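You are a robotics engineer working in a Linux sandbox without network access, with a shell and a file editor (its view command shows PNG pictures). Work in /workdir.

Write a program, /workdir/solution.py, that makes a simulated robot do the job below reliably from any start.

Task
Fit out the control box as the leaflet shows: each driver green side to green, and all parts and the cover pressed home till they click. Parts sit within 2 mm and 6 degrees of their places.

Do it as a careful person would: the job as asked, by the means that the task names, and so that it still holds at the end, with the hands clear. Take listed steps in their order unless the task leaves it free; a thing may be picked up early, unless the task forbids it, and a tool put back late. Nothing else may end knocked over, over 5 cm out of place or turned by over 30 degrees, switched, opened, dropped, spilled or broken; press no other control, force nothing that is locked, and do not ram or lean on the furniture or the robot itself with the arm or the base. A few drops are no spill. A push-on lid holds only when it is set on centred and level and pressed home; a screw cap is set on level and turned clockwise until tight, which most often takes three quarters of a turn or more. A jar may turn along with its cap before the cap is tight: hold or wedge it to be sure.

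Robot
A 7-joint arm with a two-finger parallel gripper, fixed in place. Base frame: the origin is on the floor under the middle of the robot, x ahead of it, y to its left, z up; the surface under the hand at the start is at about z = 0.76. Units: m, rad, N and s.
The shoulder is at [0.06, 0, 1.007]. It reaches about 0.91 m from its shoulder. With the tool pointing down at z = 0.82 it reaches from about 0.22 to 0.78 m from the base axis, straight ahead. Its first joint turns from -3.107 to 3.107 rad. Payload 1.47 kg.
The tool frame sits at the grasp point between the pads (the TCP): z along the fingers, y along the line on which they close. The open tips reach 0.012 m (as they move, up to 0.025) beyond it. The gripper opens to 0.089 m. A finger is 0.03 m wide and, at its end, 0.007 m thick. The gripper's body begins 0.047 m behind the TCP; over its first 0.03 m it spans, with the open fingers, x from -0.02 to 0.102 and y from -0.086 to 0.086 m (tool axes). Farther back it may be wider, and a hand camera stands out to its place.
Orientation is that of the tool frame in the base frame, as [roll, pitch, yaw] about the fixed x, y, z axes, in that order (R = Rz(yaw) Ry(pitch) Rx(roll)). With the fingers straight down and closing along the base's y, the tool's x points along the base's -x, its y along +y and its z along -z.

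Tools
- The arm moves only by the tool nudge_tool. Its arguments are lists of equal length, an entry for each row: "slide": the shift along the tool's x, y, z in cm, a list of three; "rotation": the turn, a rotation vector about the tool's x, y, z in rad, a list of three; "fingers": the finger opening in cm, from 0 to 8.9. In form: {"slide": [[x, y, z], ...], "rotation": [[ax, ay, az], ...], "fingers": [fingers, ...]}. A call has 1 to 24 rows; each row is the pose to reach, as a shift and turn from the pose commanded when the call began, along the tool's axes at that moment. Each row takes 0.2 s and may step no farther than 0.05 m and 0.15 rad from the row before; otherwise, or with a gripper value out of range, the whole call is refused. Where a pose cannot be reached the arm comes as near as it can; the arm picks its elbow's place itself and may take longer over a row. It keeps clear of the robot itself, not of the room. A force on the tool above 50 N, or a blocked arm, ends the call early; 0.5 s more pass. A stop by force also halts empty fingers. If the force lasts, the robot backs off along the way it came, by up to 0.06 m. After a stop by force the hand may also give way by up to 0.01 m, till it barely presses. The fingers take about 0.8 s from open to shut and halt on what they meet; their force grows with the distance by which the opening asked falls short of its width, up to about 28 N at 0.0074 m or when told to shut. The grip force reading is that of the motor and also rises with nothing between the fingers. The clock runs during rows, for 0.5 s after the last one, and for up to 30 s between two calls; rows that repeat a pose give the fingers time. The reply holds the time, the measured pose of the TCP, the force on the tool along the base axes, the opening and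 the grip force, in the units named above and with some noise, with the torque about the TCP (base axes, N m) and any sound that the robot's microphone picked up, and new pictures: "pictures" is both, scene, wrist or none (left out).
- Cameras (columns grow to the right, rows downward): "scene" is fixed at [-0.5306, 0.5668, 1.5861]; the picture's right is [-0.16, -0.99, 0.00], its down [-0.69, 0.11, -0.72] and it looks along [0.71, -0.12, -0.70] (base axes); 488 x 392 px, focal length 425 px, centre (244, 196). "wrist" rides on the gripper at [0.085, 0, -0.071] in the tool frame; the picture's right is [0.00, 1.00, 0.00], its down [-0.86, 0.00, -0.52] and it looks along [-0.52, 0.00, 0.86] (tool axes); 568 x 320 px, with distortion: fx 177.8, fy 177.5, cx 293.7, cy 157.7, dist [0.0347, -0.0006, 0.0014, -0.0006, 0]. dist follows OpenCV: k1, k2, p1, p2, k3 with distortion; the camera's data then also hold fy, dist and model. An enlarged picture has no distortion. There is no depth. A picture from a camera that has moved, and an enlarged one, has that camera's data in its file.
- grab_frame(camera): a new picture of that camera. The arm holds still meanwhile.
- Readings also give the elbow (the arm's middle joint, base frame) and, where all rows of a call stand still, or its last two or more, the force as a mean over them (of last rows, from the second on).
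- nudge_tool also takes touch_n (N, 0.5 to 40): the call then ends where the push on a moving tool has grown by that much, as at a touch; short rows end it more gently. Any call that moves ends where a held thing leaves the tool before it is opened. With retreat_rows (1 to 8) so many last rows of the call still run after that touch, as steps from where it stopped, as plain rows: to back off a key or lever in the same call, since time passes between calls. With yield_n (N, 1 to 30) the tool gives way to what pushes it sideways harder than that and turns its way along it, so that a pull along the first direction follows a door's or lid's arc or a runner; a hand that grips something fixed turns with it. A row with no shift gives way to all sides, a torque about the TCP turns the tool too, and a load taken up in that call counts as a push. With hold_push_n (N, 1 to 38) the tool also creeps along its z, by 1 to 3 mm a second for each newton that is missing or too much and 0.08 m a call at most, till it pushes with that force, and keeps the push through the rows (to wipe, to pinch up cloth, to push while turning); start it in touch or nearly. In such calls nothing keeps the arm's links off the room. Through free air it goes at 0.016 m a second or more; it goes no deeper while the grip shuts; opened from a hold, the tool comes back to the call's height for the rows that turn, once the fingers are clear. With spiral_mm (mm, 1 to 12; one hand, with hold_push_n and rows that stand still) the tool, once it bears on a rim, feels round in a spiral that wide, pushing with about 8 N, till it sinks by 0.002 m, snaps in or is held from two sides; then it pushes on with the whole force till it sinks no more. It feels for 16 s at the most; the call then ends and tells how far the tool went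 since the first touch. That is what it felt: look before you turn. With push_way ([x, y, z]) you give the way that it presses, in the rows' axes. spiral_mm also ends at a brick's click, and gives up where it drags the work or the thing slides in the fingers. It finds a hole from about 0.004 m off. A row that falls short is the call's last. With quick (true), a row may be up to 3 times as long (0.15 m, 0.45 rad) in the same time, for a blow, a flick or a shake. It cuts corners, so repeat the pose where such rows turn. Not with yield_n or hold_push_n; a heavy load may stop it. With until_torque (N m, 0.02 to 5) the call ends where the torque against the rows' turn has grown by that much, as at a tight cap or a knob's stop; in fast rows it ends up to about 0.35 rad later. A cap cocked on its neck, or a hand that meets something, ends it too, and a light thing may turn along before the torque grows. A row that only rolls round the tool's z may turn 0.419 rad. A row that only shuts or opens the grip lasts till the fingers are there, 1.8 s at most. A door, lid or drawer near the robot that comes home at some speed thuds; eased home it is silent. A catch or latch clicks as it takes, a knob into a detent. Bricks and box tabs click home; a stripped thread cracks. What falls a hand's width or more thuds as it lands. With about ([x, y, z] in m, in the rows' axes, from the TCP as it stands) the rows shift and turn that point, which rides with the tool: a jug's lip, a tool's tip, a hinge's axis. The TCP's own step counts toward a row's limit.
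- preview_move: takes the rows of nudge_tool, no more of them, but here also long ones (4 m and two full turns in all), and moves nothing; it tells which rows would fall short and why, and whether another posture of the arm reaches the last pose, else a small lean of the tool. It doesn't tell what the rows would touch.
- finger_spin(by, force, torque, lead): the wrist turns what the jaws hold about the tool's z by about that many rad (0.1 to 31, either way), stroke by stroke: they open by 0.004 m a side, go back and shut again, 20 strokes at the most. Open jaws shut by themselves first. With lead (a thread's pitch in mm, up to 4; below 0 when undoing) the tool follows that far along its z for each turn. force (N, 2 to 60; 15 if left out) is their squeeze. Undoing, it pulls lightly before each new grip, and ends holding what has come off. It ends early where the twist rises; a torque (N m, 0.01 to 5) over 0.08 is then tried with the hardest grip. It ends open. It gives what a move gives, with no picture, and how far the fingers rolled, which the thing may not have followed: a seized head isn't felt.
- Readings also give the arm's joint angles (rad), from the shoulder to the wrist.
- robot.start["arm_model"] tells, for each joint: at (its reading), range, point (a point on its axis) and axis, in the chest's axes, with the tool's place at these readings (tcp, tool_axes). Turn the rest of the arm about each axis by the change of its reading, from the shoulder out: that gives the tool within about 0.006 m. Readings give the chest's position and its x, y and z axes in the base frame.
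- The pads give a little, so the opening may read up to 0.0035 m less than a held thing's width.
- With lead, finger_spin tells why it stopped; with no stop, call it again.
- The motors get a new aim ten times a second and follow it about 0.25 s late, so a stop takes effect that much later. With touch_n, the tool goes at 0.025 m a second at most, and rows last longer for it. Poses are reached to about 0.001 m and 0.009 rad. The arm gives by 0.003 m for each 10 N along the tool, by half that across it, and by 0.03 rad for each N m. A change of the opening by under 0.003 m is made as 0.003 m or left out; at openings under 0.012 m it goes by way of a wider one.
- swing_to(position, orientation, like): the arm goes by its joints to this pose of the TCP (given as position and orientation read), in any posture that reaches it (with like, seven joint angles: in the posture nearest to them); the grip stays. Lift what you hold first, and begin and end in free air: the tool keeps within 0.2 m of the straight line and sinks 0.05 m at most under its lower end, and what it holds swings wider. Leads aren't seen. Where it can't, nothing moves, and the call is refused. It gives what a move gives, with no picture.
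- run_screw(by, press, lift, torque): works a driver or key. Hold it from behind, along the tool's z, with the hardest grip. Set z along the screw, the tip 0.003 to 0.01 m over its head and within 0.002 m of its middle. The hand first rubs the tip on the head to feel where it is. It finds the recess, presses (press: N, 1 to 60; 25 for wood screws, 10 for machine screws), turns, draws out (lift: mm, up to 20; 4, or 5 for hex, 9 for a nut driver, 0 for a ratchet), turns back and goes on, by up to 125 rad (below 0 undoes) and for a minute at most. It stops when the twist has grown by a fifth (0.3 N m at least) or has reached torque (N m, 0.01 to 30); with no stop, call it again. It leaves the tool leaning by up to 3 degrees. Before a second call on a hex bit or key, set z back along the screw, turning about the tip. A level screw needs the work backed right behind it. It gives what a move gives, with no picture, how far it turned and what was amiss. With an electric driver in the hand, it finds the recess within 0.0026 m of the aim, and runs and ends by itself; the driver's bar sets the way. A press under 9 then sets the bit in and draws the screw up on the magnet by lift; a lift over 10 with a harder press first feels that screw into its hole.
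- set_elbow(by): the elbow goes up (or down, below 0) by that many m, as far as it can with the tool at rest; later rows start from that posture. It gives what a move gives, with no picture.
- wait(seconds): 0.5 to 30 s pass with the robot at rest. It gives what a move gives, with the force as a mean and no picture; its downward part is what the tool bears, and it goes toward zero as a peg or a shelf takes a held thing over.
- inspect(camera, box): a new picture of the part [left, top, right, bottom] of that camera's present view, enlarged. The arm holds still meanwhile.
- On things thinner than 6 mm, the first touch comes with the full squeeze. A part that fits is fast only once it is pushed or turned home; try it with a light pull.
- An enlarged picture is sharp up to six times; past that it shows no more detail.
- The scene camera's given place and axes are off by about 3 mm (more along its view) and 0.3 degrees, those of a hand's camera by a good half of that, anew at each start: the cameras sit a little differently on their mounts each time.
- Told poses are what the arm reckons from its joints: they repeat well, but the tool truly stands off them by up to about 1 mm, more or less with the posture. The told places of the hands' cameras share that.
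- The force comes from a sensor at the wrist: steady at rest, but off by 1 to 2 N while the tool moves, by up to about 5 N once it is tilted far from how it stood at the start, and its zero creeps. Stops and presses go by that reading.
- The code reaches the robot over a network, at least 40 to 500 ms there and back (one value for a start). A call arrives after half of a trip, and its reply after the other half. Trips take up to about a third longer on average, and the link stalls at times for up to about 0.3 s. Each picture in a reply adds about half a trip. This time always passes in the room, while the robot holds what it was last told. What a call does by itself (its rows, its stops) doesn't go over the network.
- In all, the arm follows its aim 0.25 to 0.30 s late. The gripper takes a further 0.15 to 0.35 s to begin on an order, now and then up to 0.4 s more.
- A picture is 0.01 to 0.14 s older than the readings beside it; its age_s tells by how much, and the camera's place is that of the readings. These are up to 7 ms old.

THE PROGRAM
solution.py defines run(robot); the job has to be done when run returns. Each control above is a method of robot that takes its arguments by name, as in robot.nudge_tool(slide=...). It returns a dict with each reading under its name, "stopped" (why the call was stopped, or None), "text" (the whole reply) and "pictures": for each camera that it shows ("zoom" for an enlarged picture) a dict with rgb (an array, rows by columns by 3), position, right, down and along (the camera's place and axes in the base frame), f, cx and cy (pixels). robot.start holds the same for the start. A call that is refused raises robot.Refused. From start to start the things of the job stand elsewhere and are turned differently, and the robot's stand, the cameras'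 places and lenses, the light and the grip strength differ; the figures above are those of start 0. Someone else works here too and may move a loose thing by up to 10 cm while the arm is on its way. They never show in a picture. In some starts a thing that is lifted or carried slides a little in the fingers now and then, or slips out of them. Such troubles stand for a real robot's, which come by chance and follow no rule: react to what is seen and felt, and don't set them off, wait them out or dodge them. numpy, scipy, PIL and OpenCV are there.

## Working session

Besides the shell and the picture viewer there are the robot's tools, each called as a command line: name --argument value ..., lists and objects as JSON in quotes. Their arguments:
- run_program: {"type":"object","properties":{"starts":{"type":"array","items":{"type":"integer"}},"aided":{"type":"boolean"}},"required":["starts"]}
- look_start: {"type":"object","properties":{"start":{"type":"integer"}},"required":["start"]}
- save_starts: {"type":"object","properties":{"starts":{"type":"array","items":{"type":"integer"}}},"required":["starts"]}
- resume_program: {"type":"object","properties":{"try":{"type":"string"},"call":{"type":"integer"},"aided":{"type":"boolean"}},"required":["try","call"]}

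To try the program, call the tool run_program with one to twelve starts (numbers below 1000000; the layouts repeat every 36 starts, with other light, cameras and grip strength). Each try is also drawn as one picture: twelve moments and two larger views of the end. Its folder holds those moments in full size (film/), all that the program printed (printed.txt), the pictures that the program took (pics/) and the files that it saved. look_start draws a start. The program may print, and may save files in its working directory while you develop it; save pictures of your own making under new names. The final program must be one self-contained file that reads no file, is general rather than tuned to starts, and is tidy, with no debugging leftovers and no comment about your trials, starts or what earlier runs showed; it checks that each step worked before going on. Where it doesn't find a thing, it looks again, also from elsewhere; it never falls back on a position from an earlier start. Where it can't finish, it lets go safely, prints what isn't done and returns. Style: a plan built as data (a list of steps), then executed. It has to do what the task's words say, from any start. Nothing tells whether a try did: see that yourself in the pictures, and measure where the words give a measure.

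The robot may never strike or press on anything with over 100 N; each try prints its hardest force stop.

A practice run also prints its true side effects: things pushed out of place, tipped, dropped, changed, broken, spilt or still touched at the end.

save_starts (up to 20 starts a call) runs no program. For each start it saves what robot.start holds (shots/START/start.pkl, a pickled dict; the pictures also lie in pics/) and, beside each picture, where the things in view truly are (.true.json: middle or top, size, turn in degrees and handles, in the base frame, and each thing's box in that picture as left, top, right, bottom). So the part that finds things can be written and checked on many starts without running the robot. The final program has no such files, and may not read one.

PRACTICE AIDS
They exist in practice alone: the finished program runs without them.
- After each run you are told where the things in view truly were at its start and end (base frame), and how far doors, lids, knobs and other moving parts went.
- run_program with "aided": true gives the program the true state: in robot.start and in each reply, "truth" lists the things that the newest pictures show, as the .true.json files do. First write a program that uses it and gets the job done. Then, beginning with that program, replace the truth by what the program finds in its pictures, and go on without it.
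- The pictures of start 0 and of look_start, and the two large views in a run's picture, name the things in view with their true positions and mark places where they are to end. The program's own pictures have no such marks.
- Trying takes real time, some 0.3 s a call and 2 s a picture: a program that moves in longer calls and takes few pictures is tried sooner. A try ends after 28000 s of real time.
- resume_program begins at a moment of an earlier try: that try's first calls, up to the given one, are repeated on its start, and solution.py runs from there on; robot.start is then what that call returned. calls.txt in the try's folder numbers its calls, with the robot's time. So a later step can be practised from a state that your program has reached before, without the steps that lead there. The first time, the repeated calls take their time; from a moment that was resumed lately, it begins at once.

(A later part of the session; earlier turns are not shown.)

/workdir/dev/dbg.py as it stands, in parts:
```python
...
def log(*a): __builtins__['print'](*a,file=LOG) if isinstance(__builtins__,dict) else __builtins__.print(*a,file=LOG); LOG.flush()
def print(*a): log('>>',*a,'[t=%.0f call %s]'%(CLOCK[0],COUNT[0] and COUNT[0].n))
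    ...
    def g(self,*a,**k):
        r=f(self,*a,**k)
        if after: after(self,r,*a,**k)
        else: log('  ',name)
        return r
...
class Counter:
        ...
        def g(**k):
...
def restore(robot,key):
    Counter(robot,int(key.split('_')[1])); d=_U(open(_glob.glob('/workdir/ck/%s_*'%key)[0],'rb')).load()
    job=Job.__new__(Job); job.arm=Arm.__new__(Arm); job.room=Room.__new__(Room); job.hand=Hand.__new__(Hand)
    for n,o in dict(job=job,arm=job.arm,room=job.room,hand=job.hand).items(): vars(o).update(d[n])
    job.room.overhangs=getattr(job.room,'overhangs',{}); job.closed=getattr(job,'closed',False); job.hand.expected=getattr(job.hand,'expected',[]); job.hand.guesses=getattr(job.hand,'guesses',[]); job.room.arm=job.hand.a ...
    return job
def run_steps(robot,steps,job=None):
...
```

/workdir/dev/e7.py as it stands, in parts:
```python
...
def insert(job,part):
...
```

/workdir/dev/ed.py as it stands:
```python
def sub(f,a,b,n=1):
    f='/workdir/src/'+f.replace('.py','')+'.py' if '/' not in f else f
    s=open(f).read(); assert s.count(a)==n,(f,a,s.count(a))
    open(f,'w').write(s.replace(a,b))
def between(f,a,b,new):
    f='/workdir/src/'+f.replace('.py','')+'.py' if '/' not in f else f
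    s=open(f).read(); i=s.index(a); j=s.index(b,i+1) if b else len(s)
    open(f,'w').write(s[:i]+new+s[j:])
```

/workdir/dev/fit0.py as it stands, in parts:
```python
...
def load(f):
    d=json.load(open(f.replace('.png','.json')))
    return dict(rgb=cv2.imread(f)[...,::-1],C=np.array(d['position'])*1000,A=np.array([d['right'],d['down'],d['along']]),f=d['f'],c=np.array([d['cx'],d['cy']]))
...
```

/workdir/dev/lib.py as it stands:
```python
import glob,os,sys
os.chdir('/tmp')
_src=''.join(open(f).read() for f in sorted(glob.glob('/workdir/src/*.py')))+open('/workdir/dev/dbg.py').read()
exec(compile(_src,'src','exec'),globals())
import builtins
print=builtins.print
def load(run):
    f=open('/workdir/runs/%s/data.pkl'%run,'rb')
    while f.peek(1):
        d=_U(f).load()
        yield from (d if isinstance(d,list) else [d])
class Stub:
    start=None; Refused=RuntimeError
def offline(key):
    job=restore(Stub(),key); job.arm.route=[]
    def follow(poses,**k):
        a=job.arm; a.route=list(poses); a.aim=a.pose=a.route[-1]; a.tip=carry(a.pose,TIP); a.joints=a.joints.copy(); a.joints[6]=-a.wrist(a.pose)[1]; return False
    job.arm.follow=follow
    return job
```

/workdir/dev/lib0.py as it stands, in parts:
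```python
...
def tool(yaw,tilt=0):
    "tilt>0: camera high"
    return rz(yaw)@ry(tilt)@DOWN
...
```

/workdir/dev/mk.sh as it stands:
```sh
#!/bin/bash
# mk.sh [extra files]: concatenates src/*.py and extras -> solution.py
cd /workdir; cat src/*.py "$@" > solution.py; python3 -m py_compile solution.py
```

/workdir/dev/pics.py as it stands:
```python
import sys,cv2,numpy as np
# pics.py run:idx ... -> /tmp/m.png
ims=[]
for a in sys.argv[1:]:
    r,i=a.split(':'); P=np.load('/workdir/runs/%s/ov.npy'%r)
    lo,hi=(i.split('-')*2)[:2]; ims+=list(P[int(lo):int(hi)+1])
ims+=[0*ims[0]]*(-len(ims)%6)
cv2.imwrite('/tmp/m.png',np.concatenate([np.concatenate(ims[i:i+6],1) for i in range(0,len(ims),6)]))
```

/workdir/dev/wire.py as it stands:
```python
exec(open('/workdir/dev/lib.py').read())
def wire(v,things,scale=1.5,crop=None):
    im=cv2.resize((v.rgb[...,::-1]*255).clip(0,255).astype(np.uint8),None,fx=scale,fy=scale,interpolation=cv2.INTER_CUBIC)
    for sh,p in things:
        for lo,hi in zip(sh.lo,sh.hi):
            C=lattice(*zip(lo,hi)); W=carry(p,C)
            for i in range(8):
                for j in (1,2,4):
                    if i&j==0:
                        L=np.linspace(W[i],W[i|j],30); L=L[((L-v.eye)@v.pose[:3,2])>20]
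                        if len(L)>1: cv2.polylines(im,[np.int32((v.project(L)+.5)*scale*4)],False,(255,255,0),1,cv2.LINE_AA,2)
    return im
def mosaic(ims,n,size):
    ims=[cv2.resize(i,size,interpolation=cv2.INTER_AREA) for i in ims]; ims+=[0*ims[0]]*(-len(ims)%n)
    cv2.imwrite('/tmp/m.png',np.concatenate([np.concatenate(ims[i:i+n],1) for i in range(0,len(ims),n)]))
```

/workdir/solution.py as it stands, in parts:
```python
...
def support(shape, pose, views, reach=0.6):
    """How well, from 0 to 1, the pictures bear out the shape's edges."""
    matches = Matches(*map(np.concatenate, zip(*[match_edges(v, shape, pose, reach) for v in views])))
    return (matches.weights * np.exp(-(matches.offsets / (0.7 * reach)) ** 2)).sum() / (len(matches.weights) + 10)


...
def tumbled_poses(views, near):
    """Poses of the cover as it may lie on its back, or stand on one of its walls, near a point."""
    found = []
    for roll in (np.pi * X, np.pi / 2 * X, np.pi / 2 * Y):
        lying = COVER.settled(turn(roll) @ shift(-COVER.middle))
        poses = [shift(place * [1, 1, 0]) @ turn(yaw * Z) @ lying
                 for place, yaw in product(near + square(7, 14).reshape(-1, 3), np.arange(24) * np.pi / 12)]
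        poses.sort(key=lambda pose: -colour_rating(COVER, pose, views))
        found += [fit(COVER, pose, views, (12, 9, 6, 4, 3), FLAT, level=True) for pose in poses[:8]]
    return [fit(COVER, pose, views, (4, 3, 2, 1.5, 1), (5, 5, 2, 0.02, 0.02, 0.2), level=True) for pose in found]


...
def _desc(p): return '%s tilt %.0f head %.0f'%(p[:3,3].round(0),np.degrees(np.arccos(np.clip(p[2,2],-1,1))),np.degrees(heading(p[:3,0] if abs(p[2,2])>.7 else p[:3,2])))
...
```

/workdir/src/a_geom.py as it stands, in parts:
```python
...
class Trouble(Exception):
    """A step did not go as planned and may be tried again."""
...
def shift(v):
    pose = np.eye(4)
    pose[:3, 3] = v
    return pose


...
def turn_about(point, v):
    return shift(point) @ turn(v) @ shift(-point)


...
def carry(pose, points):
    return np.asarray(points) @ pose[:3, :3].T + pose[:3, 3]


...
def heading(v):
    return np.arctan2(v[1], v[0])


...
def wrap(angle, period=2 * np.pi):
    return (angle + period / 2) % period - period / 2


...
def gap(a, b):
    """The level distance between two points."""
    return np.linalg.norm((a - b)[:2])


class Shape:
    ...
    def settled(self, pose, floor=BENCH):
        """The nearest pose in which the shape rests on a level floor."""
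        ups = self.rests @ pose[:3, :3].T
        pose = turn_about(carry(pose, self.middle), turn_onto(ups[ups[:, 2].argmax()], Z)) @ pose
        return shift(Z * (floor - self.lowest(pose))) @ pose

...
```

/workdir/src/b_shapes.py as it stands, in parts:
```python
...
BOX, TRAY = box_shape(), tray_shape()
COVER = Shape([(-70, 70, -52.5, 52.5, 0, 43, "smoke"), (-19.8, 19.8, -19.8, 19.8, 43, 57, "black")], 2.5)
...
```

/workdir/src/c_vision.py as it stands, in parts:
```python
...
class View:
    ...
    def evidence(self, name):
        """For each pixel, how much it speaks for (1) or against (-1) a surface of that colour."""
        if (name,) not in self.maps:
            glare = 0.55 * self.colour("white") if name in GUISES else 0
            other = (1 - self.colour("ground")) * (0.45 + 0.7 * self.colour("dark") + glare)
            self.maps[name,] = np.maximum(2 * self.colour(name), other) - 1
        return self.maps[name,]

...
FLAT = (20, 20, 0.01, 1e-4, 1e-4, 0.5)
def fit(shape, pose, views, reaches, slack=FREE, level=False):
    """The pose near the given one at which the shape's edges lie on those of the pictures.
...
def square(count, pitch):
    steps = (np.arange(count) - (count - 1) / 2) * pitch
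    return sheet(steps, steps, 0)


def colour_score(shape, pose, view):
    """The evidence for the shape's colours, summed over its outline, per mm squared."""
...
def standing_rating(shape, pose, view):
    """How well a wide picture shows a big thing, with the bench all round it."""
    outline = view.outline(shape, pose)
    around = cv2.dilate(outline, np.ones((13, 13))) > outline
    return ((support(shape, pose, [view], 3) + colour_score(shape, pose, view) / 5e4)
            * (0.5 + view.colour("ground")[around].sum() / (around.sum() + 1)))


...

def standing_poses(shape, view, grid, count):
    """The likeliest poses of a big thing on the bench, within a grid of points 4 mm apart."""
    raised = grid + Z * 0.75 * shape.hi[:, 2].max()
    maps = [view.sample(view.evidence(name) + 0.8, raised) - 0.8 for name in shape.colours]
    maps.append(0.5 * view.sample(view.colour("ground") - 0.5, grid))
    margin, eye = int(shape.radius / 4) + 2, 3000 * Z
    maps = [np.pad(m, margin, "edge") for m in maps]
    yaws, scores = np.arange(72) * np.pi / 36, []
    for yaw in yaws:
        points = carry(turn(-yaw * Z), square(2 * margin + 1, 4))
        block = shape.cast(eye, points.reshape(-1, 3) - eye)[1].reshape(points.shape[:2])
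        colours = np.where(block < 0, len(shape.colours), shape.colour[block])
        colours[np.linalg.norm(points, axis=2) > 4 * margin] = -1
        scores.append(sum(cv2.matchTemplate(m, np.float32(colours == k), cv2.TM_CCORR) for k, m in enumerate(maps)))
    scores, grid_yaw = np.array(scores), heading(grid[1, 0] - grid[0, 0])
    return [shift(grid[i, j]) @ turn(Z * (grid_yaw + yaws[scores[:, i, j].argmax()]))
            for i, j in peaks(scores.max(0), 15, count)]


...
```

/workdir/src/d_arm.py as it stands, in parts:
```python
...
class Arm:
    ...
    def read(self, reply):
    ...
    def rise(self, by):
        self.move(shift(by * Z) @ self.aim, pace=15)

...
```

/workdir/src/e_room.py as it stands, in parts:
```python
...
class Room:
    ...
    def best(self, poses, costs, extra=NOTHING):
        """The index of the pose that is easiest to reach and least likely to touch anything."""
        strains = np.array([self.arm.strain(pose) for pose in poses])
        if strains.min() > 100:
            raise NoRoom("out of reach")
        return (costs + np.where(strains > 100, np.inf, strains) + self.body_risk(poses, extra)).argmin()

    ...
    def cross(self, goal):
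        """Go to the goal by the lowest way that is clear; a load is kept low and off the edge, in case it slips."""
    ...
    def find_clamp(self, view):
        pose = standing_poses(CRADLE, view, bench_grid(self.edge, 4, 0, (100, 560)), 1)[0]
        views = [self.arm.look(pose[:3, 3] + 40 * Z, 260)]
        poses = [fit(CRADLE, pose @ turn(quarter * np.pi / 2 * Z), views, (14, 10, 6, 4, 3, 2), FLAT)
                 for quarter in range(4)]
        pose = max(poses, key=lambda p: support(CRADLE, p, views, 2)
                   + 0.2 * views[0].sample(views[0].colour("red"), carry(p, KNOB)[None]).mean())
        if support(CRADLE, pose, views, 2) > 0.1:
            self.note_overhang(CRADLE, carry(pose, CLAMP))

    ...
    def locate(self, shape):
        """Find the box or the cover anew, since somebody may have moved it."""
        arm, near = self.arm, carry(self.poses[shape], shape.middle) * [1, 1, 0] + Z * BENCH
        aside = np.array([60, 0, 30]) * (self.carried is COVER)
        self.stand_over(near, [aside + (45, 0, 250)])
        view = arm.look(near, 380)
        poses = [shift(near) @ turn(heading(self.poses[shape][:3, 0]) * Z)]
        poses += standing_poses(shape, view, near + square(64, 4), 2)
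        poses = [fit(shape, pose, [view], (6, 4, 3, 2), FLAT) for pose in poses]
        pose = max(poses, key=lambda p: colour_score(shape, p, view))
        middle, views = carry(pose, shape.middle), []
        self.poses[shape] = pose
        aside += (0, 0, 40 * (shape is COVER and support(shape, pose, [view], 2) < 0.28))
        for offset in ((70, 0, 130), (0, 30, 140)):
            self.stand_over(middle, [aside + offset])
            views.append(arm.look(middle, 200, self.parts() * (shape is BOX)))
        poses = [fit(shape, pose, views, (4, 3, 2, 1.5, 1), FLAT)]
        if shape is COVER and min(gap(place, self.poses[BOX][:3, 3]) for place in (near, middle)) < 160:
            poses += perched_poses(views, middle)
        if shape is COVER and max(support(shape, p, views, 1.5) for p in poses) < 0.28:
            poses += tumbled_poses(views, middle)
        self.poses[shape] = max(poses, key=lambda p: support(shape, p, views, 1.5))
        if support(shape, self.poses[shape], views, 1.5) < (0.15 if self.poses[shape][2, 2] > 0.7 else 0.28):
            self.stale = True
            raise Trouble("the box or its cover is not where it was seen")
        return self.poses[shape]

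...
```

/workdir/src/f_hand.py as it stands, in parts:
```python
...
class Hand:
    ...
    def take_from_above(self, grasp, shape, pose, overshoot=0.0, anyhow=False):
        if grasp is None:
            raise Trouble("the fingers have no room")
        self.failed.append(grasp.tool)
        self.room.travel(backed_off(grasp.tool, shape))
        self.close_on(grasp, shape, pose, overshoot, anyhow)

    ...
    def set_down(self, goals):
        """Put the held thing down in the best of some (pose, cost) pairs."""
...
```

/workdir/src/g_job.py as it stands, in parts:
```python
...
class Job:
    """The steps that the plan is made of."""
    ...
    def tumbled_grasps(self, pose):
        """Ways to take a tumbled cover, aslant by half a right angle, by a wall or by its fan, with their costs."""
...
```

View /tmp/m.png

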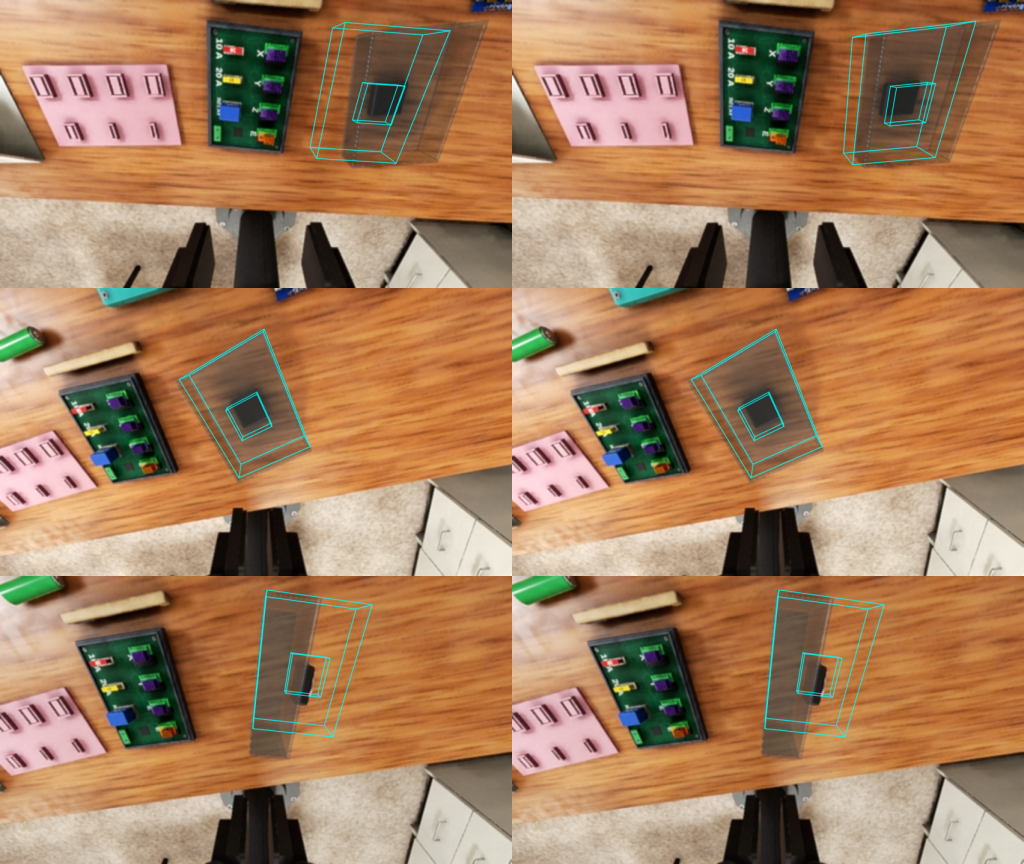

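```bash
cd /workdir && python - <<'E'
import sys; sys.path.insert(0,'dev')
from ed import *
sub('c_vision','''def standing_poses(shape, view, grid, count):
    """The likeliest poses of a big thing on the bench, within a grid of points 4 mm apart."""''','''def standing_poses(shape, view, grid, count, unseen=-0.8):
    """The likeliest poses of a big thing on the bench, within a grid of points 4 mm apart.

    `unseen` is the evidence that is assumed outside the picture.
    """''')
sub('c_vision','view.evidence(name) + 0.8, raised) - 0.8','view.evidence(name) - unseen, raised) + unseen')
sub('e_room','(100, 560)), 1)[0]','(100, 560)), 1, unseen=0)[0]')
sub('e_room','near + square(64, 4), 2)','near + square(90, 4), 3)')
sub('e_room','''key=lambda p: colour_score(shape, p, view))
        middle''','''key=lambda p: standing_rating(shape, p, view))
        middle''')
E
cat > /tmp/t9.py <<'E'
exec(open('/workdir/dev/wire.py').read())
for r in sorted(glob.glob('/workdir/runs/0[3456]*/data.pkl')):
    run=r.split('/')[-2]
    try: D=[d for d in load(run) if d['kind']=='locate']
    except Exception as e: continue
    for d in D:
        shape=d['shape']; view=d['views'][0]; p=d['result']; near=carry(p,shape.middle)*[1,1,0]+760*Z
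        poses=[fit(shape,q,[view],(6,4,3,2),FLAT) for q in standing_poses(shape,view,near+square(90,4),3)]
        S=np.array([standing_rating(shape,q,view) for q in poses]); e=np.array([gap(q[:3,3],near) for q in poses]); k=S.argmax()
        C=np.array([colour_score(shape,q,view) for q in poses])
        m=S[k]-max([s for s,x in zip(S,e) if x>30]+[0])
        if shape is BOX or e[k]>4 or m<.35: print(run,'BOX' if shape is BOX else 'COVER','err %.0f (colour %.0f) S %.2f margin %.2f'%(e[k],e[C.argmax()],S[k],m))
E
time python /tmp/t9.py
```

```text
032_start16 BOX err 0 (colour 0) S 0.84 margin 0.70
033_start12 COVER err 7 (colour 7) S 0.35 margin 0.35
033_start12 COVER err 10 (colour 10) S 0.31 margin 0.21
033_start12 COVER err 6 (colour 6) S 0.39 margin 0.37
033_start12 COVER err 17 (colour 17) S 0.23 margin 0.16
033_start12 COVER err 8 (colour 8) S 0.60 margin 0.40
037_start46 BOX err 1 (colour 1) S 1.34 margin 1.01
041_start55 BOX err 1 (colour 1) S 1.27 margin 0.97
042_start42 BOX err 0 (colour 0) S 0.80 margin 0.75
050_start127 BOX err 0 (colour 0) S 1.35 margin 1.03
052_start150 BOX err 1 (colour 1) S 0.84 margin 0.71
062_start219 COVER err 49 (colour 49) S 0.51 margin 0.00
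062_start219 COVER err 5 (colour 5) S 0.57 margin 0.51
062_start219 COVER err 14 (colour 14) S 0.22 margin 0.18
real	0m31.681s
user	0m24.352s
sys	0m4.359s
```

```bash
cd /workdir && cat > dev/r.py <<'E'
def mess(job,odd,swing):
    arm,room,hand=job.arm,job.room,job.hand
    pose=room.locate(COVER); log('MESS')
    G=[g for g,c in job.tumbled_grasps(pose) if (abs(g.tool[:3,1]@pose[:3,0])>.7)==odd]
    hand.take_from_above(G[room.best([g.tool for g in G],[0]*len(G))],COVER,pose); arm.rise(60)
    middle,across=carry(pose,COVER.middle),arm.pose[:3,1]
    turned=COVER.settled(turn_about(middle,np.pi/2*across*np.sign(np.cross(across,Z)@arm.pose[:3,2]))@pose)
    to=np.array([610,-150,0])-middle*[1,1,0]
    hand.set_down([(shift(to)@turn_about(middle,a*Z)@turned,3*abs(wrap(heading(turned[:3,2])+a-swing))) for a in np.arange(-8,8)*np.pi/8])
    room.poses[COVER]=shift([640,-100,760])
_fg=Job.fan_grasp; TESTS=[(False,-1.6),(True,-1.0)]
def _f(self,pose):
    if TESTS:
        mess(self,*TESTS.pop(0)); self.mishaps=0; raise Trouble('test tumble')
    return _fg(self,pose)
Job.fan_grasp=_f
def run(robot): run_steps(robot,[9,10],restore(robot,'36140_828'))
E
bash dev/mk.sh dev/dbg.py dev/r.py
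```

```text
(no output)
```

resume_program --try "061_start219" --call 828 --aided true

```text
start 219: the program ran to its end; ended at 2306 s after 173 calls; force stops 0; side effects: none; picture: runs/063_start219/film.png
truly, at the start (base frame, m): control box middle [0.672, 0.05, 0.774], turned 178.0 degrees; motor driver middle [0.557, 0.244, 0.767], turned -48.0 degrees; motor driver middle [0.691, 0.317, 0.771], turned 35.0 degrees; motor driver middle [0.736, 0.246, 0.767], turned -122.0 degrees; extruder driver middle [0.771, -0.071, 0.767], turned 107.0 degrees; ten-amp fuse middle [0.688, 0.28, 0.767], turned 48.0 degrees; twenty-amp fuse middle [0.52, -0.004, 0.762], turned 128.0 degrees; bed relay middle [0.558, 0.099, 0.768], turned -37.0 degrees; fan cover middle [0.613, -0.121, 0.789], turned -163.0 degrees
truly, at the end (base frame, m): control box middle [0.672, 0.05, 0.774], turned 178.0 degrees; motor driver middle [0.716, 0.024, 0.792], turned 178.0 degrees; motor driver middle [0.656, 0.026, 0.792], turned 178.0 degrees; motor driver middle [0.686, 0.025, 0.792], turned 178.0 degrees; extruder driver middle [0.626, 0.027, 0.792], turned 178.0 degrees; ten-amp fuse middle [0.718, 0.07, 0.79], turned -2.0 degrees; twenty-amp fuse middle [0.69, 0.071, 0.79], turned 178.0 degrees; bed relay middle [0.657, 0.072, 0.797], turned -2.0 degrees; fan cover middle [0.672, 0.05, 0.806], turned -2.0 degrees; flux brush middle [0.765, 0.04, 0.769], turned -90.0 degrees; test cradle clamp middle [0.85, 0.007, 0.847], turned to 105.0 degrees (shut 0.0, open 105.0); lithium cell middle [0.798, 0.119, 0.769], turned -85.0 degrees; antistatic holder middle [0.643, 0.235, 0.766], turned -86.0 degrees; lithium cell middle [0.861, 0.109, 0.769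], turned -85.0 degrees; test cradle middle [0.855, -0.06, 0.776], turned -90.0 degrees; driver board middle [0.805, 0.24, 0.764], turned -82.0 degrees
truly, parts that move: test cradle clamp turns from 0 (shut) to 105 (open) degrees: 105 at the start, 105 to 105 on the way, 105 at the end; bench power supply volts dial turns from 0 (shut) to 270 (open) degrees: 0 at the start, 0 to 0 on the way, 0 at the end
```

```bash
cd /workdir; cut -c1-220 runs/063_start219/log.txt; python dev/pics.py 063_start219:0-17
```

```text
>> put on the cover [t=0 call 828]
== ck 15840_828
  located [ 692. -122.  817.] tilt 180 head 8 None sup 0.31 pic 0
     early touch 20.6 [0.5 1.4 0.6]
>>   the fingers came down on something [t=1901 call 838]
  overhang [623. 573. 891.] None
  overhang [852.  19. 859.] None
   survey
stage [ 578. -440.  760.] head 0.30 edge [492.   0. 760.] cover [ 682. -122.  760.] box [672.  51. 760.] mount [-1.6 -0.2 -0.7]
== ck 15840_866
  located [ 682. -122.  817.] tilt 180 head -173 ([0.683, -0.122, 0.789], -173.0) sup 0.38 pic 1
   gripped w 2.7 held [  0.5 -68.7  11.1]
     early touch 7.9 [0.4 0.6 1.4]
  located [695. -92. 813.] tilt 91 head -112 ([0.683, -0.119, 0.812], 158.0) sup 0.43 pic 2
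   gripped w 39.9 held [-47.1   0.   57.7]
  located [ 684. -118.  760.] tilt 0 head 6 ([0.684, -0.118, 0.789], -174.0) sup 0.48 pic 3
  located [ 684. -118.  760.] tilt 0 head 6 ([0.684, -0.118, 0.789], -174.0) sup 0.49 pic 4
MESS
   gripped w 39.9 held [-47.4   0.1  57.3]
     STOP stopped in row 4: the held thing left the tool; the commanded pose is  [] tip [ 636. -163.  851.] F [0.5 0.6 0.4] w 0.0
     carried up to 117 cpu 0.0
>>   stopped in row 4: the held thing left the tool [t=2112 call 921]
== ck 15840_925
  located [ 631. -129.  760.] tilt 0 head -67 ([0.631, -0.129, 0.789], 113.0) sup 0.47 pic 5
  located [ 631. -129.  760.] tilt 0 head -67 ([0.631, -0.129, 0.789], 113.0) sup 0.47 pic 6
MESS
   gripped w 39.9 held [-46.9  -0.   57. ]
     carried up to 116 cpu 0.1
>>   test tumble [t=2180 call 948]
== ck 15840_950
  located [ 610. -124.  814.] tilt 90 head -90 ([0.61, -0.152, 0.812], 1.0) sup 0.36 pic 7
   gripped w 39.9 held [-47.4  -0.1  58.2]
  located [ 610. -154.  760.] tilt 0 head 1 ([0.61, -0.154, 0.789], 1.0) sup 0.47 pic 8
   gripped w 39.9 held [-1.1 -0.  68. ]
     carried up to 123 cpu 0.1
   held 0.17 d [-0.2 -0.1  0.1] [-0.1  0.1 -0.1]  pic 9
   box True 0.13 d [ 0.7 -0.1  0.2] [-0.  -0.  -0.1]
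   held 0.18 d [-0.1  0.  -0.1] [-0.1  0.2  0.2]  pic 10
     early touch 7.5 [0.4 0.4 0.2]
   press (True, np.float64(1.4)) z0 820.8 0.1@3 0.3@7 0.3@10 0.3@12 0.4@16 0.4@18 0.9@21 0.9@24 1.5@26 1.5@28 1.5@33 1.5@35 side 4
>> take the hand away [t=2304 call 1000]
== ck 15840_1000
>> END cpu 33 rss 338 [(-1, -1), (-1, -1), (-1, -1)] [t=2306 call 1001]
```

View /tmp/m.png

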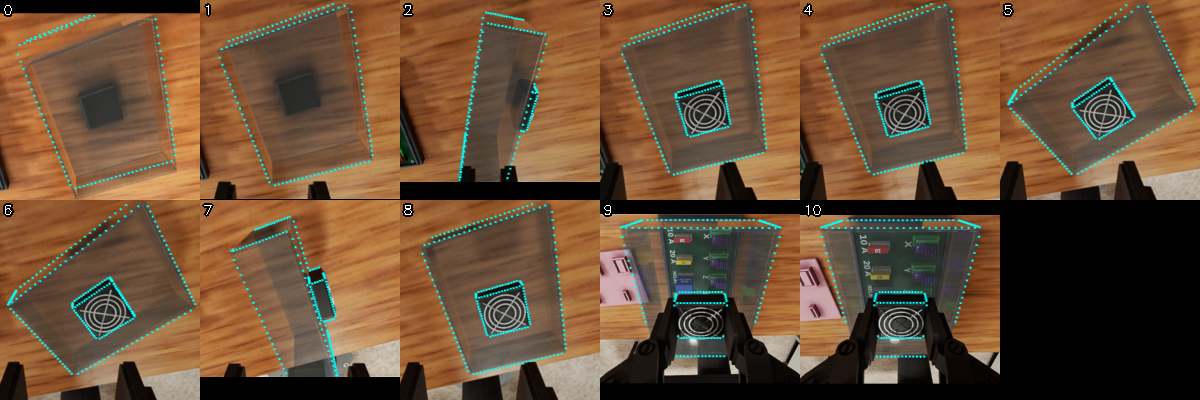

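```bash
cd /workdir && python - <<'E'
import sys; sys.path.insert(0,'dev')
from ed import *
sub('c_vision','''    return [fit(COVER, pose, views, (4, 3, 2, 1.5, 1), (5, 5, 2, 0.02, 0.02, 0.2), level=True) for pose in found]
''','''    best = max(found, key=lambda pose: support(COVER, pose, views, 3))
    found += [COVER.settled(best @ shift(step * way)) for step, way in product((-16, -8, 8, 16), (X, Y, Z))]
    return [fit(COVER, pose, views, (5, 4, 3, 2, 1.5, 1), (5, 5, 2, 0.02, 0.02, 0.2), level=True) for pose in found]
''')
E
cat > /tmp/t5.py <<'E'
exec(open('/workdir/dev/wire.py').read())
for run in ['061_start219','062_start219','063_start219']:
    for d in load(run):
        if d['kind']!='locate' or d['shape'] is not COVER: continue
        V=d['views']; p=d['result']; t=time.process_time()
        P=tumbled_poses(V[1:],carry(p,COVER.middle)+[12,-9,0]); S=np.array([support(COVER,q,V[1:],1.5) for q in P]); q=P[S.argmax()]
        print(run,'was %.2f tilt %.0f'%(support(COVER,p,V[1:],1.5),np.degrees(np.arccos(np.clip(p[2,2],-1,1)))),'now %.2f'%S.max(),carry(q,COVER.middle).round(0),_desc(q),d['truth'] and d['truth']['centre'])
E
python /tmp/t5.py; bash dev/mk.sh; awk 'length>120{print FILENAME": "FNR}' solution.py; python -c "import ast;ast.parse(open('solution.py').read())"
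```

```text
061_start219 was 0.47 tilt 0 now 0.27 [ 612. -127.  788.] [ 612. -127.  817.] tilt 180 head -163 [0.613, -0.121, 0.789]
061_start219 was 0.16 tilt 0 now 0.41 [ 678. -124.  789.] [ 678. -124.  818.] tilt 180 head 8 None
061_start219 was 0.16 tilt 0 now 0.40 [ 678. -124.  789.] [ 678. -124.  817.] tilt 180 head -172 None
061_start219 was 0.16 tilt 0 now 0.39 [ 678. -124.  789.] [ 678. -124.  817.] tilt 180 head -172 None
062_start219 was 0.24 tilt 179 now 0.47 [ 678. -124.  788.] [ 678. -124.  817.] tilt 179 head 8 None
062_start219 was 0.34 tilt 180 now 0.34 [ 666. -130.  789.] [ 666. -130.  817.] tilt 180 head -167 [0.666, -0.13, 0.789]
062_start219 was 0.44 tilt 90 now 0.44 [ 667. -130.  813.] [ 674. -102.  813.] tilt 90 head -106 [0.666, -0.13, 0.812]
062_start219 was 0.44 tilt 0 now 0.23 [ 666. -126.  788.] [ 666. -126.  817.] tilt 180 head -15 [0.666, -0.131, 0.789]
062_start219 was 0.53 tilt 2 now 0.29 [ 697. -105.  830.] [697. -77. 830.] tilt 90 head -90 [0.67, -0.101, 0.789]
063_start219 was 0.31 tilt 180 now 0.34 [ 678. -124.  788.] [ 678. -124.  817.] tilt 180 head -172 None
063_start219 was 0.38 tilt 180 now 0.38 [ 682. -122.  788.] [ 682. -122.  817.] tilt 180 head -173 [0.683, -0.122, 0.789]
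063_start219 was 0.43 tilt 91 now 0.43 [ 684. -118.  812.] [695. -92. 813.] tilt 91 head -112 [0.683, -0.119, 0.812]
063_start219 was 0.48 tilt 0 now 0.25 [ 712. -126.  830.] [708. -98. 830.] tilt 90 head -82 [0.684, -0.118, 0.789]
063_start219 was 0.49 tilt 0 now 0.24 [ 692. -122.  788.] [ 692. -122.  817.] tilt 180 head 7 [0.684, -0.118, 0.789]
063_start219 was 0.47 tilt 0 now 0.22 [ 630. -137.  789.] [ 630. -137.  817.] tilt 180 head -67 [0.631, -0.129, 0.789]
063_start219 was 0.47 tilt 0 now 0.22 [ 630. -137.  789.] [ 630. -137.  817.] tilt 180 head -67 [0.631, -0.129, 0.789]
063_start219 was 0.36 tilt 90 now 0.35 [ 610. -153.  814.] [ 610. -124.  814.] tilt 90 head -90 [0.61, -0.152, 0.812]
063_start219 was 0.47 tilt 0 now 0.26 [ 638. -165.  830.] [ 636. -136.  830.] tilt 90 head -88 [0.61, -0.154, 0.789]
```

```bash
cd /workdir && ls && ls runs | tail -12 && wc -l src/*.py solution.py && cat dev/mk.sh && cat dev/b.sh
```

```text
__pycache__
ck
dev
old
pics
runs
shots
solution.py
src
start0
060_start13
060_start27
060_start63
060_start99
061_start219
061_start222
061_start232
061_start236
061_start238
061_start240
062_start219
063_start219
   180 src/a_geom.py
    76 src/b_shapes.py
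   468 src/c_vision.py
   270 src/d_arm.py
   400 src/e_room.py
   492 src/f_hand.py
   258 src/g_job.py
    39 src/z_main.py
  2183 solution.py
  4366 total
#!/bin/bash
# mk.sh [extra files]: concatenates src/*.py and extras -> solution.py
cd /workdir; cat src/*.py "$@" > solution.py; python3 -m py_compile solution.py
#!/bin/bash
bash /workdir/dev/brief.sh "$@" | cut -c1-150 | grep -v "examine.* 0.0[0-9] " | grep -v "^[A-Za-z0-9 ]*\[t=" | grep -v ">>   stopped in row" | sed 's/stopped in row [0-9]*: the held thing left the tool; the commanded pose is */DROP /'
```

```bash
cd /workdir && cat src/g_job.py src/z_main.py
```

```text
# ---------------------------------------------------------------- the job

class Job:
    """The steps that the plan is made of."""

    def __init__(self, robot):
        self.arm = Arm(robot)
        self.room = Room(self.arm)
        self.hand = Hand(self.arm, self.room)
        self.drawn = self.closed = False
        self.mishaps = 0

    def look_round(self):
        self.arm.grip(32)
        self.room.overview()
        self.room.survey()
        self.room.measure_box()
        self.hand.choose_stage()
        self.room.stale, self.mishaps = False, 0

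    def recover(self):
        """Free the hand after a mishap, and look round again if things may have moved."""
        self.hand.recover()
        self.mishaps += 1
        if self.hand.stage is not None and (self.room.stale or self.mishaps > 3):
            self.look_round()

    def draw_box_near(self):
        """If a socket is too far to be reached from straight above, slide the box a little by its nearest one."""
        arm, room, hand = self.arm, self.room, self.hand
        box = room.poses[BOX]
        farthest = max((carry(box, part.seat[:3, 3]) for part in PARTS), key=lambda seat: gap(seat, arm.shoulder))
        short = gap(farthest, arm.shoulder) - 690
        if short < 8 or self.drawn:
            return
        grasps = []
        for part, sign in product(PARTS[:4], (1, -1)):
            seat = box @ part.seat
            cheeks = carry(seat, [lattice([-8, 0, 8], [side * 12.55], [-5, -1]) for side in (-1, 1)])
            grasp = Grasp(seat @ tool_at(-6 * Z, grip_axes(sign * Y)), 32, 25.1, cheeks)
            grasps.append((grasp, abs(part.seat[0, 3]) / 30))
        hand.take_from_above(hand.choose(grasps)[0], BOX, box)
        pull, self.drawn = shift(min(short, 40) * unit((arm.shoulder - farthest) * [1, 1, 0])), True
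        try:
            arm.follow(glide(arm.aim, pull @ arm.aim, pace=3), touch_n=15)
        finally:
            hand.let_go()
        hand.start_afresh()
        room.locate(BOX)
        room.survey()

    # ------------------------------------------------------------ the parts

    def box_view(self, point, size=115):
        """A picture of the box around a point of it, past the fingers and the part that they hold."""
        arm, room, hand = self.arm, self.room, self.hand
        others = [(fingers_shape(hand.grasp.width), arm.pose)] + room.parts()
        if room.carried is not COVER:
            others.append((room.carried, arm.pose @ hand.held))
        return arm.look(carry(room.poses[BOX], point), size, others)

    def see_box(self, views, least=0.22):
        """Measure the box with the hand turned as it will work, so that the camera's errors cancel."""
        boxes = [self.room.poses[BOX] @ shift(3 * way) for way in AROUND]
        boxes = [fit(BOX, box, views, (3, 2, 1.2, 0.8, 0.6), (20, 20, 1, 0.002, 0.002, 0.5)) for box in boxes]
        box = max(boxes, key=lambda pose: support(BOX, pose, views, 1))
        if support(BOX, box, views, 1) < least:
            return False
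        self.room.poses[BOX] = box
        return True

    def tool_over(self, seat, offset):
        """The tool's pose that has the held thing at an offset from its seat in the box."""
        return self.room.poses[BOX] @ seat @ shift(offset) @ inverse(self.hand.held)

    def line_up(self, part):
        """Bring the held part over its socket; gives its seat, turned as suits the hand."""
        arm, room, hand = self.arm, self.room, self.hand
        seats = [part.seat] if part.keyed else [part.seat @ flip for flip in FLIPS]
        tools = [self.tool_over(seat, 0 * Z) for seat in seats]
        seat = seats[room.best(tools, [hand.seat_cost(tool) for tool in tools])]
        middle = 0.7 * seat[:3, 3]
        for _ in range(2):
            above = self.tool_over(seat, (PIN + 36) * Z)
            back = [shift(-way * above[:3, 0]) @ above for way in (30, 15, 0)]
            room.travel(back[room.best(back, [0, 1, 2])])
            hand.see_held()
            view = self.box_view(middle)
            if self.see_box([view]):
                break
            room.locate(BOX)
        arm.move(self.tool_over(seat, (PIN + 30) * Z), pace=15)
        arm.move(self.tool_over(seat, (PIN + 12) * Z), pace=10)
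        if not self.see_box([view, self.box_view(middle)]):
            raise Trouble("the box is not where it was seen")
        return seat

    def touch_off(self, part, seat):
        """Touch the socket's rim with the pins: that tells how far they are from the camera."""
        arm, hand = self.arm, self.hand
        hand.see_held()
        arm.move(self.tool_over(seat, [0, 2.7, PIN + 5]), pace=10)
        if not arm.feel(self.tool_over(seat, [0, 2.7, PIN - 4]), 2.5):
            raise Trouble("the pins missed the socket")
        eye, pose = hand.see_held(), arm.pose @ hand.held
        sight = unit(carry(pose, -PIN * Z) - eye)
        height = part.shape.lowest(inverse(self.room.poses[BOX] @ seat) @ pose) - 0.3
        hand.held = inverse(arm.pose) @ shift(-sight * height / sight[2]) @ pose
        arm.rise(3)

    def plug_in(self, part):
        """Put the held part's pins in their slots, push and let go; tells whether it clicked."""
        arm, hand = self.arm, self.hand
        seat = self.line_up(part)
        for aside in (0, 0, 1.1, -1.1, 2.2, -2.2):
            self.touch_off(part, seat)
            arm.move(self.tool_over(seat, [aside, 0, PIN + 2]))
            arm.feel(self.tool_over(seat, [aside, 0, PIN - 4]), 4)
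            clicked, sunk = arm.press(40, PIN + 2, firm=0, balk=20)
            if clicked or sunk > 1.3:
                hand.let_go()
                return clicked
            arm.rise(8)
        raise Trouble("the pins won't go in")

    def press_home(self, part, force):
        """Press on a part that stands in its socket with the shut fingertips; tells whether it is home."""
        arm, room = self.arm, self.room
        seat = room.poses[BOX] @ part.seat
        top = carry(seat, [0, 3 * part.keyed, part.shape.hi[:, 2].max()])
        tools = [tool_at(top, tool_axes(heading(seat[:3, 0])) @ flip) for flip in FLIPS]
        tool = tools[room.best(tools, [-(t[:3, 0] @ arm.pose[:3, 0]) for t in tools])]
        room.travel(shift(16 * Z) @ tool)
        arm.grip(0)
        home = False
        if arm.feel(shift(-3 * Z) @ tool) and arm.tip[2] < top[2] + PIN + 4:
            home = arm.press(force, PIN)[0] or abs(arm.tip[2] - top[2] + 0.6) < 1.4
        arm.rise(30)
        arm.grip(30)
        return home

    def sits(self, part):
        """Whether a picture shows the part on its socket."""
        arm = self.arm
        seat = self.room.poses[BOX] @ part.seat
        view = arm.look(carry(seat, part.shape.middle), 55, [(fingers_shape(arm.width), arm.pose)] + self.room.parts())
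        return colour_shares(part.shape, seat, view, part.colour)[0] > 0.5

    def fit_part(self, part):
        room, hand = self.room, self.hand
        pose = hand.find(part)
        off = inverse(room.poses[BOX] @ part.seat) @ pose
        seen, clicked = gap(off[:3, 3], 0) < 2 and off[2, 3] < 4 and min(off[2, 2], abs(off[0, 0])) > 0.99, False
        if not seen:
            hand.take_upright(part, pose)
            clicked = self.plug_in(part)
        hand.last_seen = carry(room.poses[BOX] @ part.seat, part.shape.middle)
        # A part clicks before it is quite down, so each one is pressed from above. Two of three signs must agree.
        if sum((clicked or seen, self.press_home(part, FIRM if clicked else LIMIT), self.sits(part))) < 2:
            room.stale = True
            raise Trouble(f"the {part.name} is not home")
        room.fitted.append(part)
        hand.start_afresh()
        self.mishaps = 0

    # ------------------------------------------------------------ the cover

    def fan_grasp(self, pose):
        """The best way to take the cover by its fan, with the fingertips on its top."""
        room, grasps, costs = self.room, [], []
        for quarter, lean in product(range(4), np.arange(-4, 5) * 0.12):
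            side = turn(quarter * np.pi / 2 * Z)
            grip = side @ tool_at(44.6 * Z, grip_axes(Y, lean), TIP + 15 * np.sign(lean) * X)
            cheeks = carry(pose @ side, [lattice([-12, 0, 12], [y], [47, 50, 54]) for y in (-20, 20)])
            ends = [room.poses[BOX] @ COVER_SEAT @ shift(50 * Z) @ flip @ grip for flip in FLIPS]
            grasps.append(Grasp(pose @ grip, 54, 40, cheeks))
            costs.append(min(map(self.arm.strain, ends)) + 15 * abs(lean) + 10 * abs((pose @ grip)[2, 1])
                         + 2 * sum(np.allclose(pose @ grip, tool, atol=0.1, rtol=0.01) for tool in self.hand.failed))
        return grasps[room.best([grasp.tool for grasp in grasps], costs)]

    def tumbled_grasps(self, pose):
        """Ways to take a tumbled cover, aslant by half a right angle, by a wall or by its fan, with their costs."""
        for quarter, sign, flip in product(range(4), (1, -1), FLIPS):
            side, slant = pose @ turn(quarter * np.pi / 2 * Z), grip_axes(Y, sign * np.pi / 4)
            wall = np.array([0, (51.2, 68.7)[quarter % 2], 20]), turn(np.pi * Y) @ slant, 3.1
            for (corner, axes, width), cost in (wall, 8 * (quarter % 2 == 0) + 30), ((46 * Z, slant, 40), 0):
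                tool = side @ tool_at(corner, axes, TIP + 15 * sign * X)
                cheeks = carry(tool, [[TIP + 12 * sign * X - 3 * Z + way * width / 2 * Y] for way in (1, -1)])
                if tool[2, 2] < -0.55:
                    yield Grasp(tool @ flip, width + 18, width, cheeks), cost

    def turn_cover(self, pose):
        """Give a tumbled cover a quarter turn toward upright, or at least set it down where that can be done."""
        arm, room, hand = self.arm, self.room, self.hand
        grasps, costs = zip(*self.tumbled_grasps(pose))
        hand.take_from_above(grasps[room.best([grasp.tool for grasp in grasps], costs)], COVER, pose)
        arm.rise(50)
        middle, across = carry(pose, COVER.middle), arm.pose[:3, 1]
        turned = turn_about(middle, np.pi / 2 * across * np.sign(np.cross(across, Z) @ arm.pose[:3, 2])) @ pose
        rest, goals = COVER.settled(max(pose, turned, key=lambda p: p[2, 2])), []
        for step, swing in product(square(7, 35).reshape(-1, 3), np.arange(-3, 4) * 0.5):
            goal = shift(step) @ turn_about(middle, swing * Z) @ rest
            following = [arm.strain(grasp.tool) + cost for grasp, cost in self.tumbled_grasps(goal)]
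            goals.append((goal, abs(swing) + gap(step, 0) / 25 + max(110 - room.depth(middle + step), 0) / 5
                          + min(following) * (rest[2, 2] < 0.7)))
        hand.set_down(goals)

    def hold_over_box(self):
        """Bring the held cover over the box; gives its seat, turned as suits the hand."""
        seats = [COVER_SEAT @ flip for flip in FLIPS]
        tools = [self.tool_over(seat, 50 * Z) for seat in seats]
        best = self.room.best(tools, [0, 0])
        self.room.travel(tools[best])
        self.hand.see_held()
        return seats[best]

    def box_stayed(self):
        """Whether the box, seen dimly through the held cover, still stands where it was measured."""
        box = self.room.poses[BOX]
        seen = self.see_box([self.box_view(BOX.middle, 170)], 0.09) and gap(self.room.poses[BOX][:3, 3], box[:3, 3]) < 4
        self.room.poses[BOX] = box
        return seen

    def close_box(self):
        arm, room, hand = self.arm, self.room, self.hand
        if self.closed:
            return
        for _ in range(6):
            pose = room.locate(COVER)
            if pose[2, 2] > 0.7:
                break
            self.turn_cover(pose)
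        else:
            raise Trouble("the cover won't stay upright")
        hand.take_from_above(self.fan_grasp(pose), COVER, pose, 3)
        arm.rise(20 if pose[2, 3] < BENCH + 3 else 55)
        seat = self.hold_over_box()
        if not self.box_stayed():
            room.locate(BOX)
            seat = self.hold_over_box()
        for aside in AROUND:
            arm.move(self.tool_over(seat, 1.5 * aside + 10 * Z), pace=8)
            hand.see_held()
            arm.move(self.tool_over(seat, 1.5 * aside + 8 * Z))
            clicks = arm.clicks
            if not arm.feel(self.tool_over(seat, 1.5 * aside - 6 * Z)):
                raise Trouble("the cover missed the box")
            arm.press(LIMIT, 8)
            self.closed = arm.clicks > clicks
            if self.closed:
                hand.let_go()
                return
        raise Trouble("the cover won't click")

    def withdraw(self):
        self.arm.rise_to(150)


# ---------------------------------------------------------------- the plan

Step = namedtuple("Step", "name action arguments tries")

PLAN = [
    Step("look the bench over", Job.look_round, (), 3),
    Step("bring the box within reach", Job.draw_box_near, (), 3),
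    *[Step(f"fit the {part.name}", Job.fit_part, (part,), 20) for part in PARTS],
    Step("put on the cover", Job.close_box, (), 8),
    Step("take the hand away", Job.withdraw, (), 2),
]


def succeeds(action, robot, tries):
    """Try an action until it goes through; tells whether it did."""
    for _ in range(tries):
        try:
            action()
            return True
        except (Trouble, ValueError, robot.Refused) as trouble:
            print(f"  {trouble}")
    return False


def run(robot):
    job = Job(robot)
    for index, step in enumerate(PLAN):
        print(step.name)
        for _ in range(step.tries):
            if succeeds(lambda: step.action(job, *step.arguments), robot, 1):
                break
            succeeds(job.recover, robot, 4)
        else:
            succeeds(job.withdraw, robot, 2)
            print("Not done:", "; ".join(left.name for left in PLAN[index:-1]))
            return
    print("The control box is fitted out and closed.")
```

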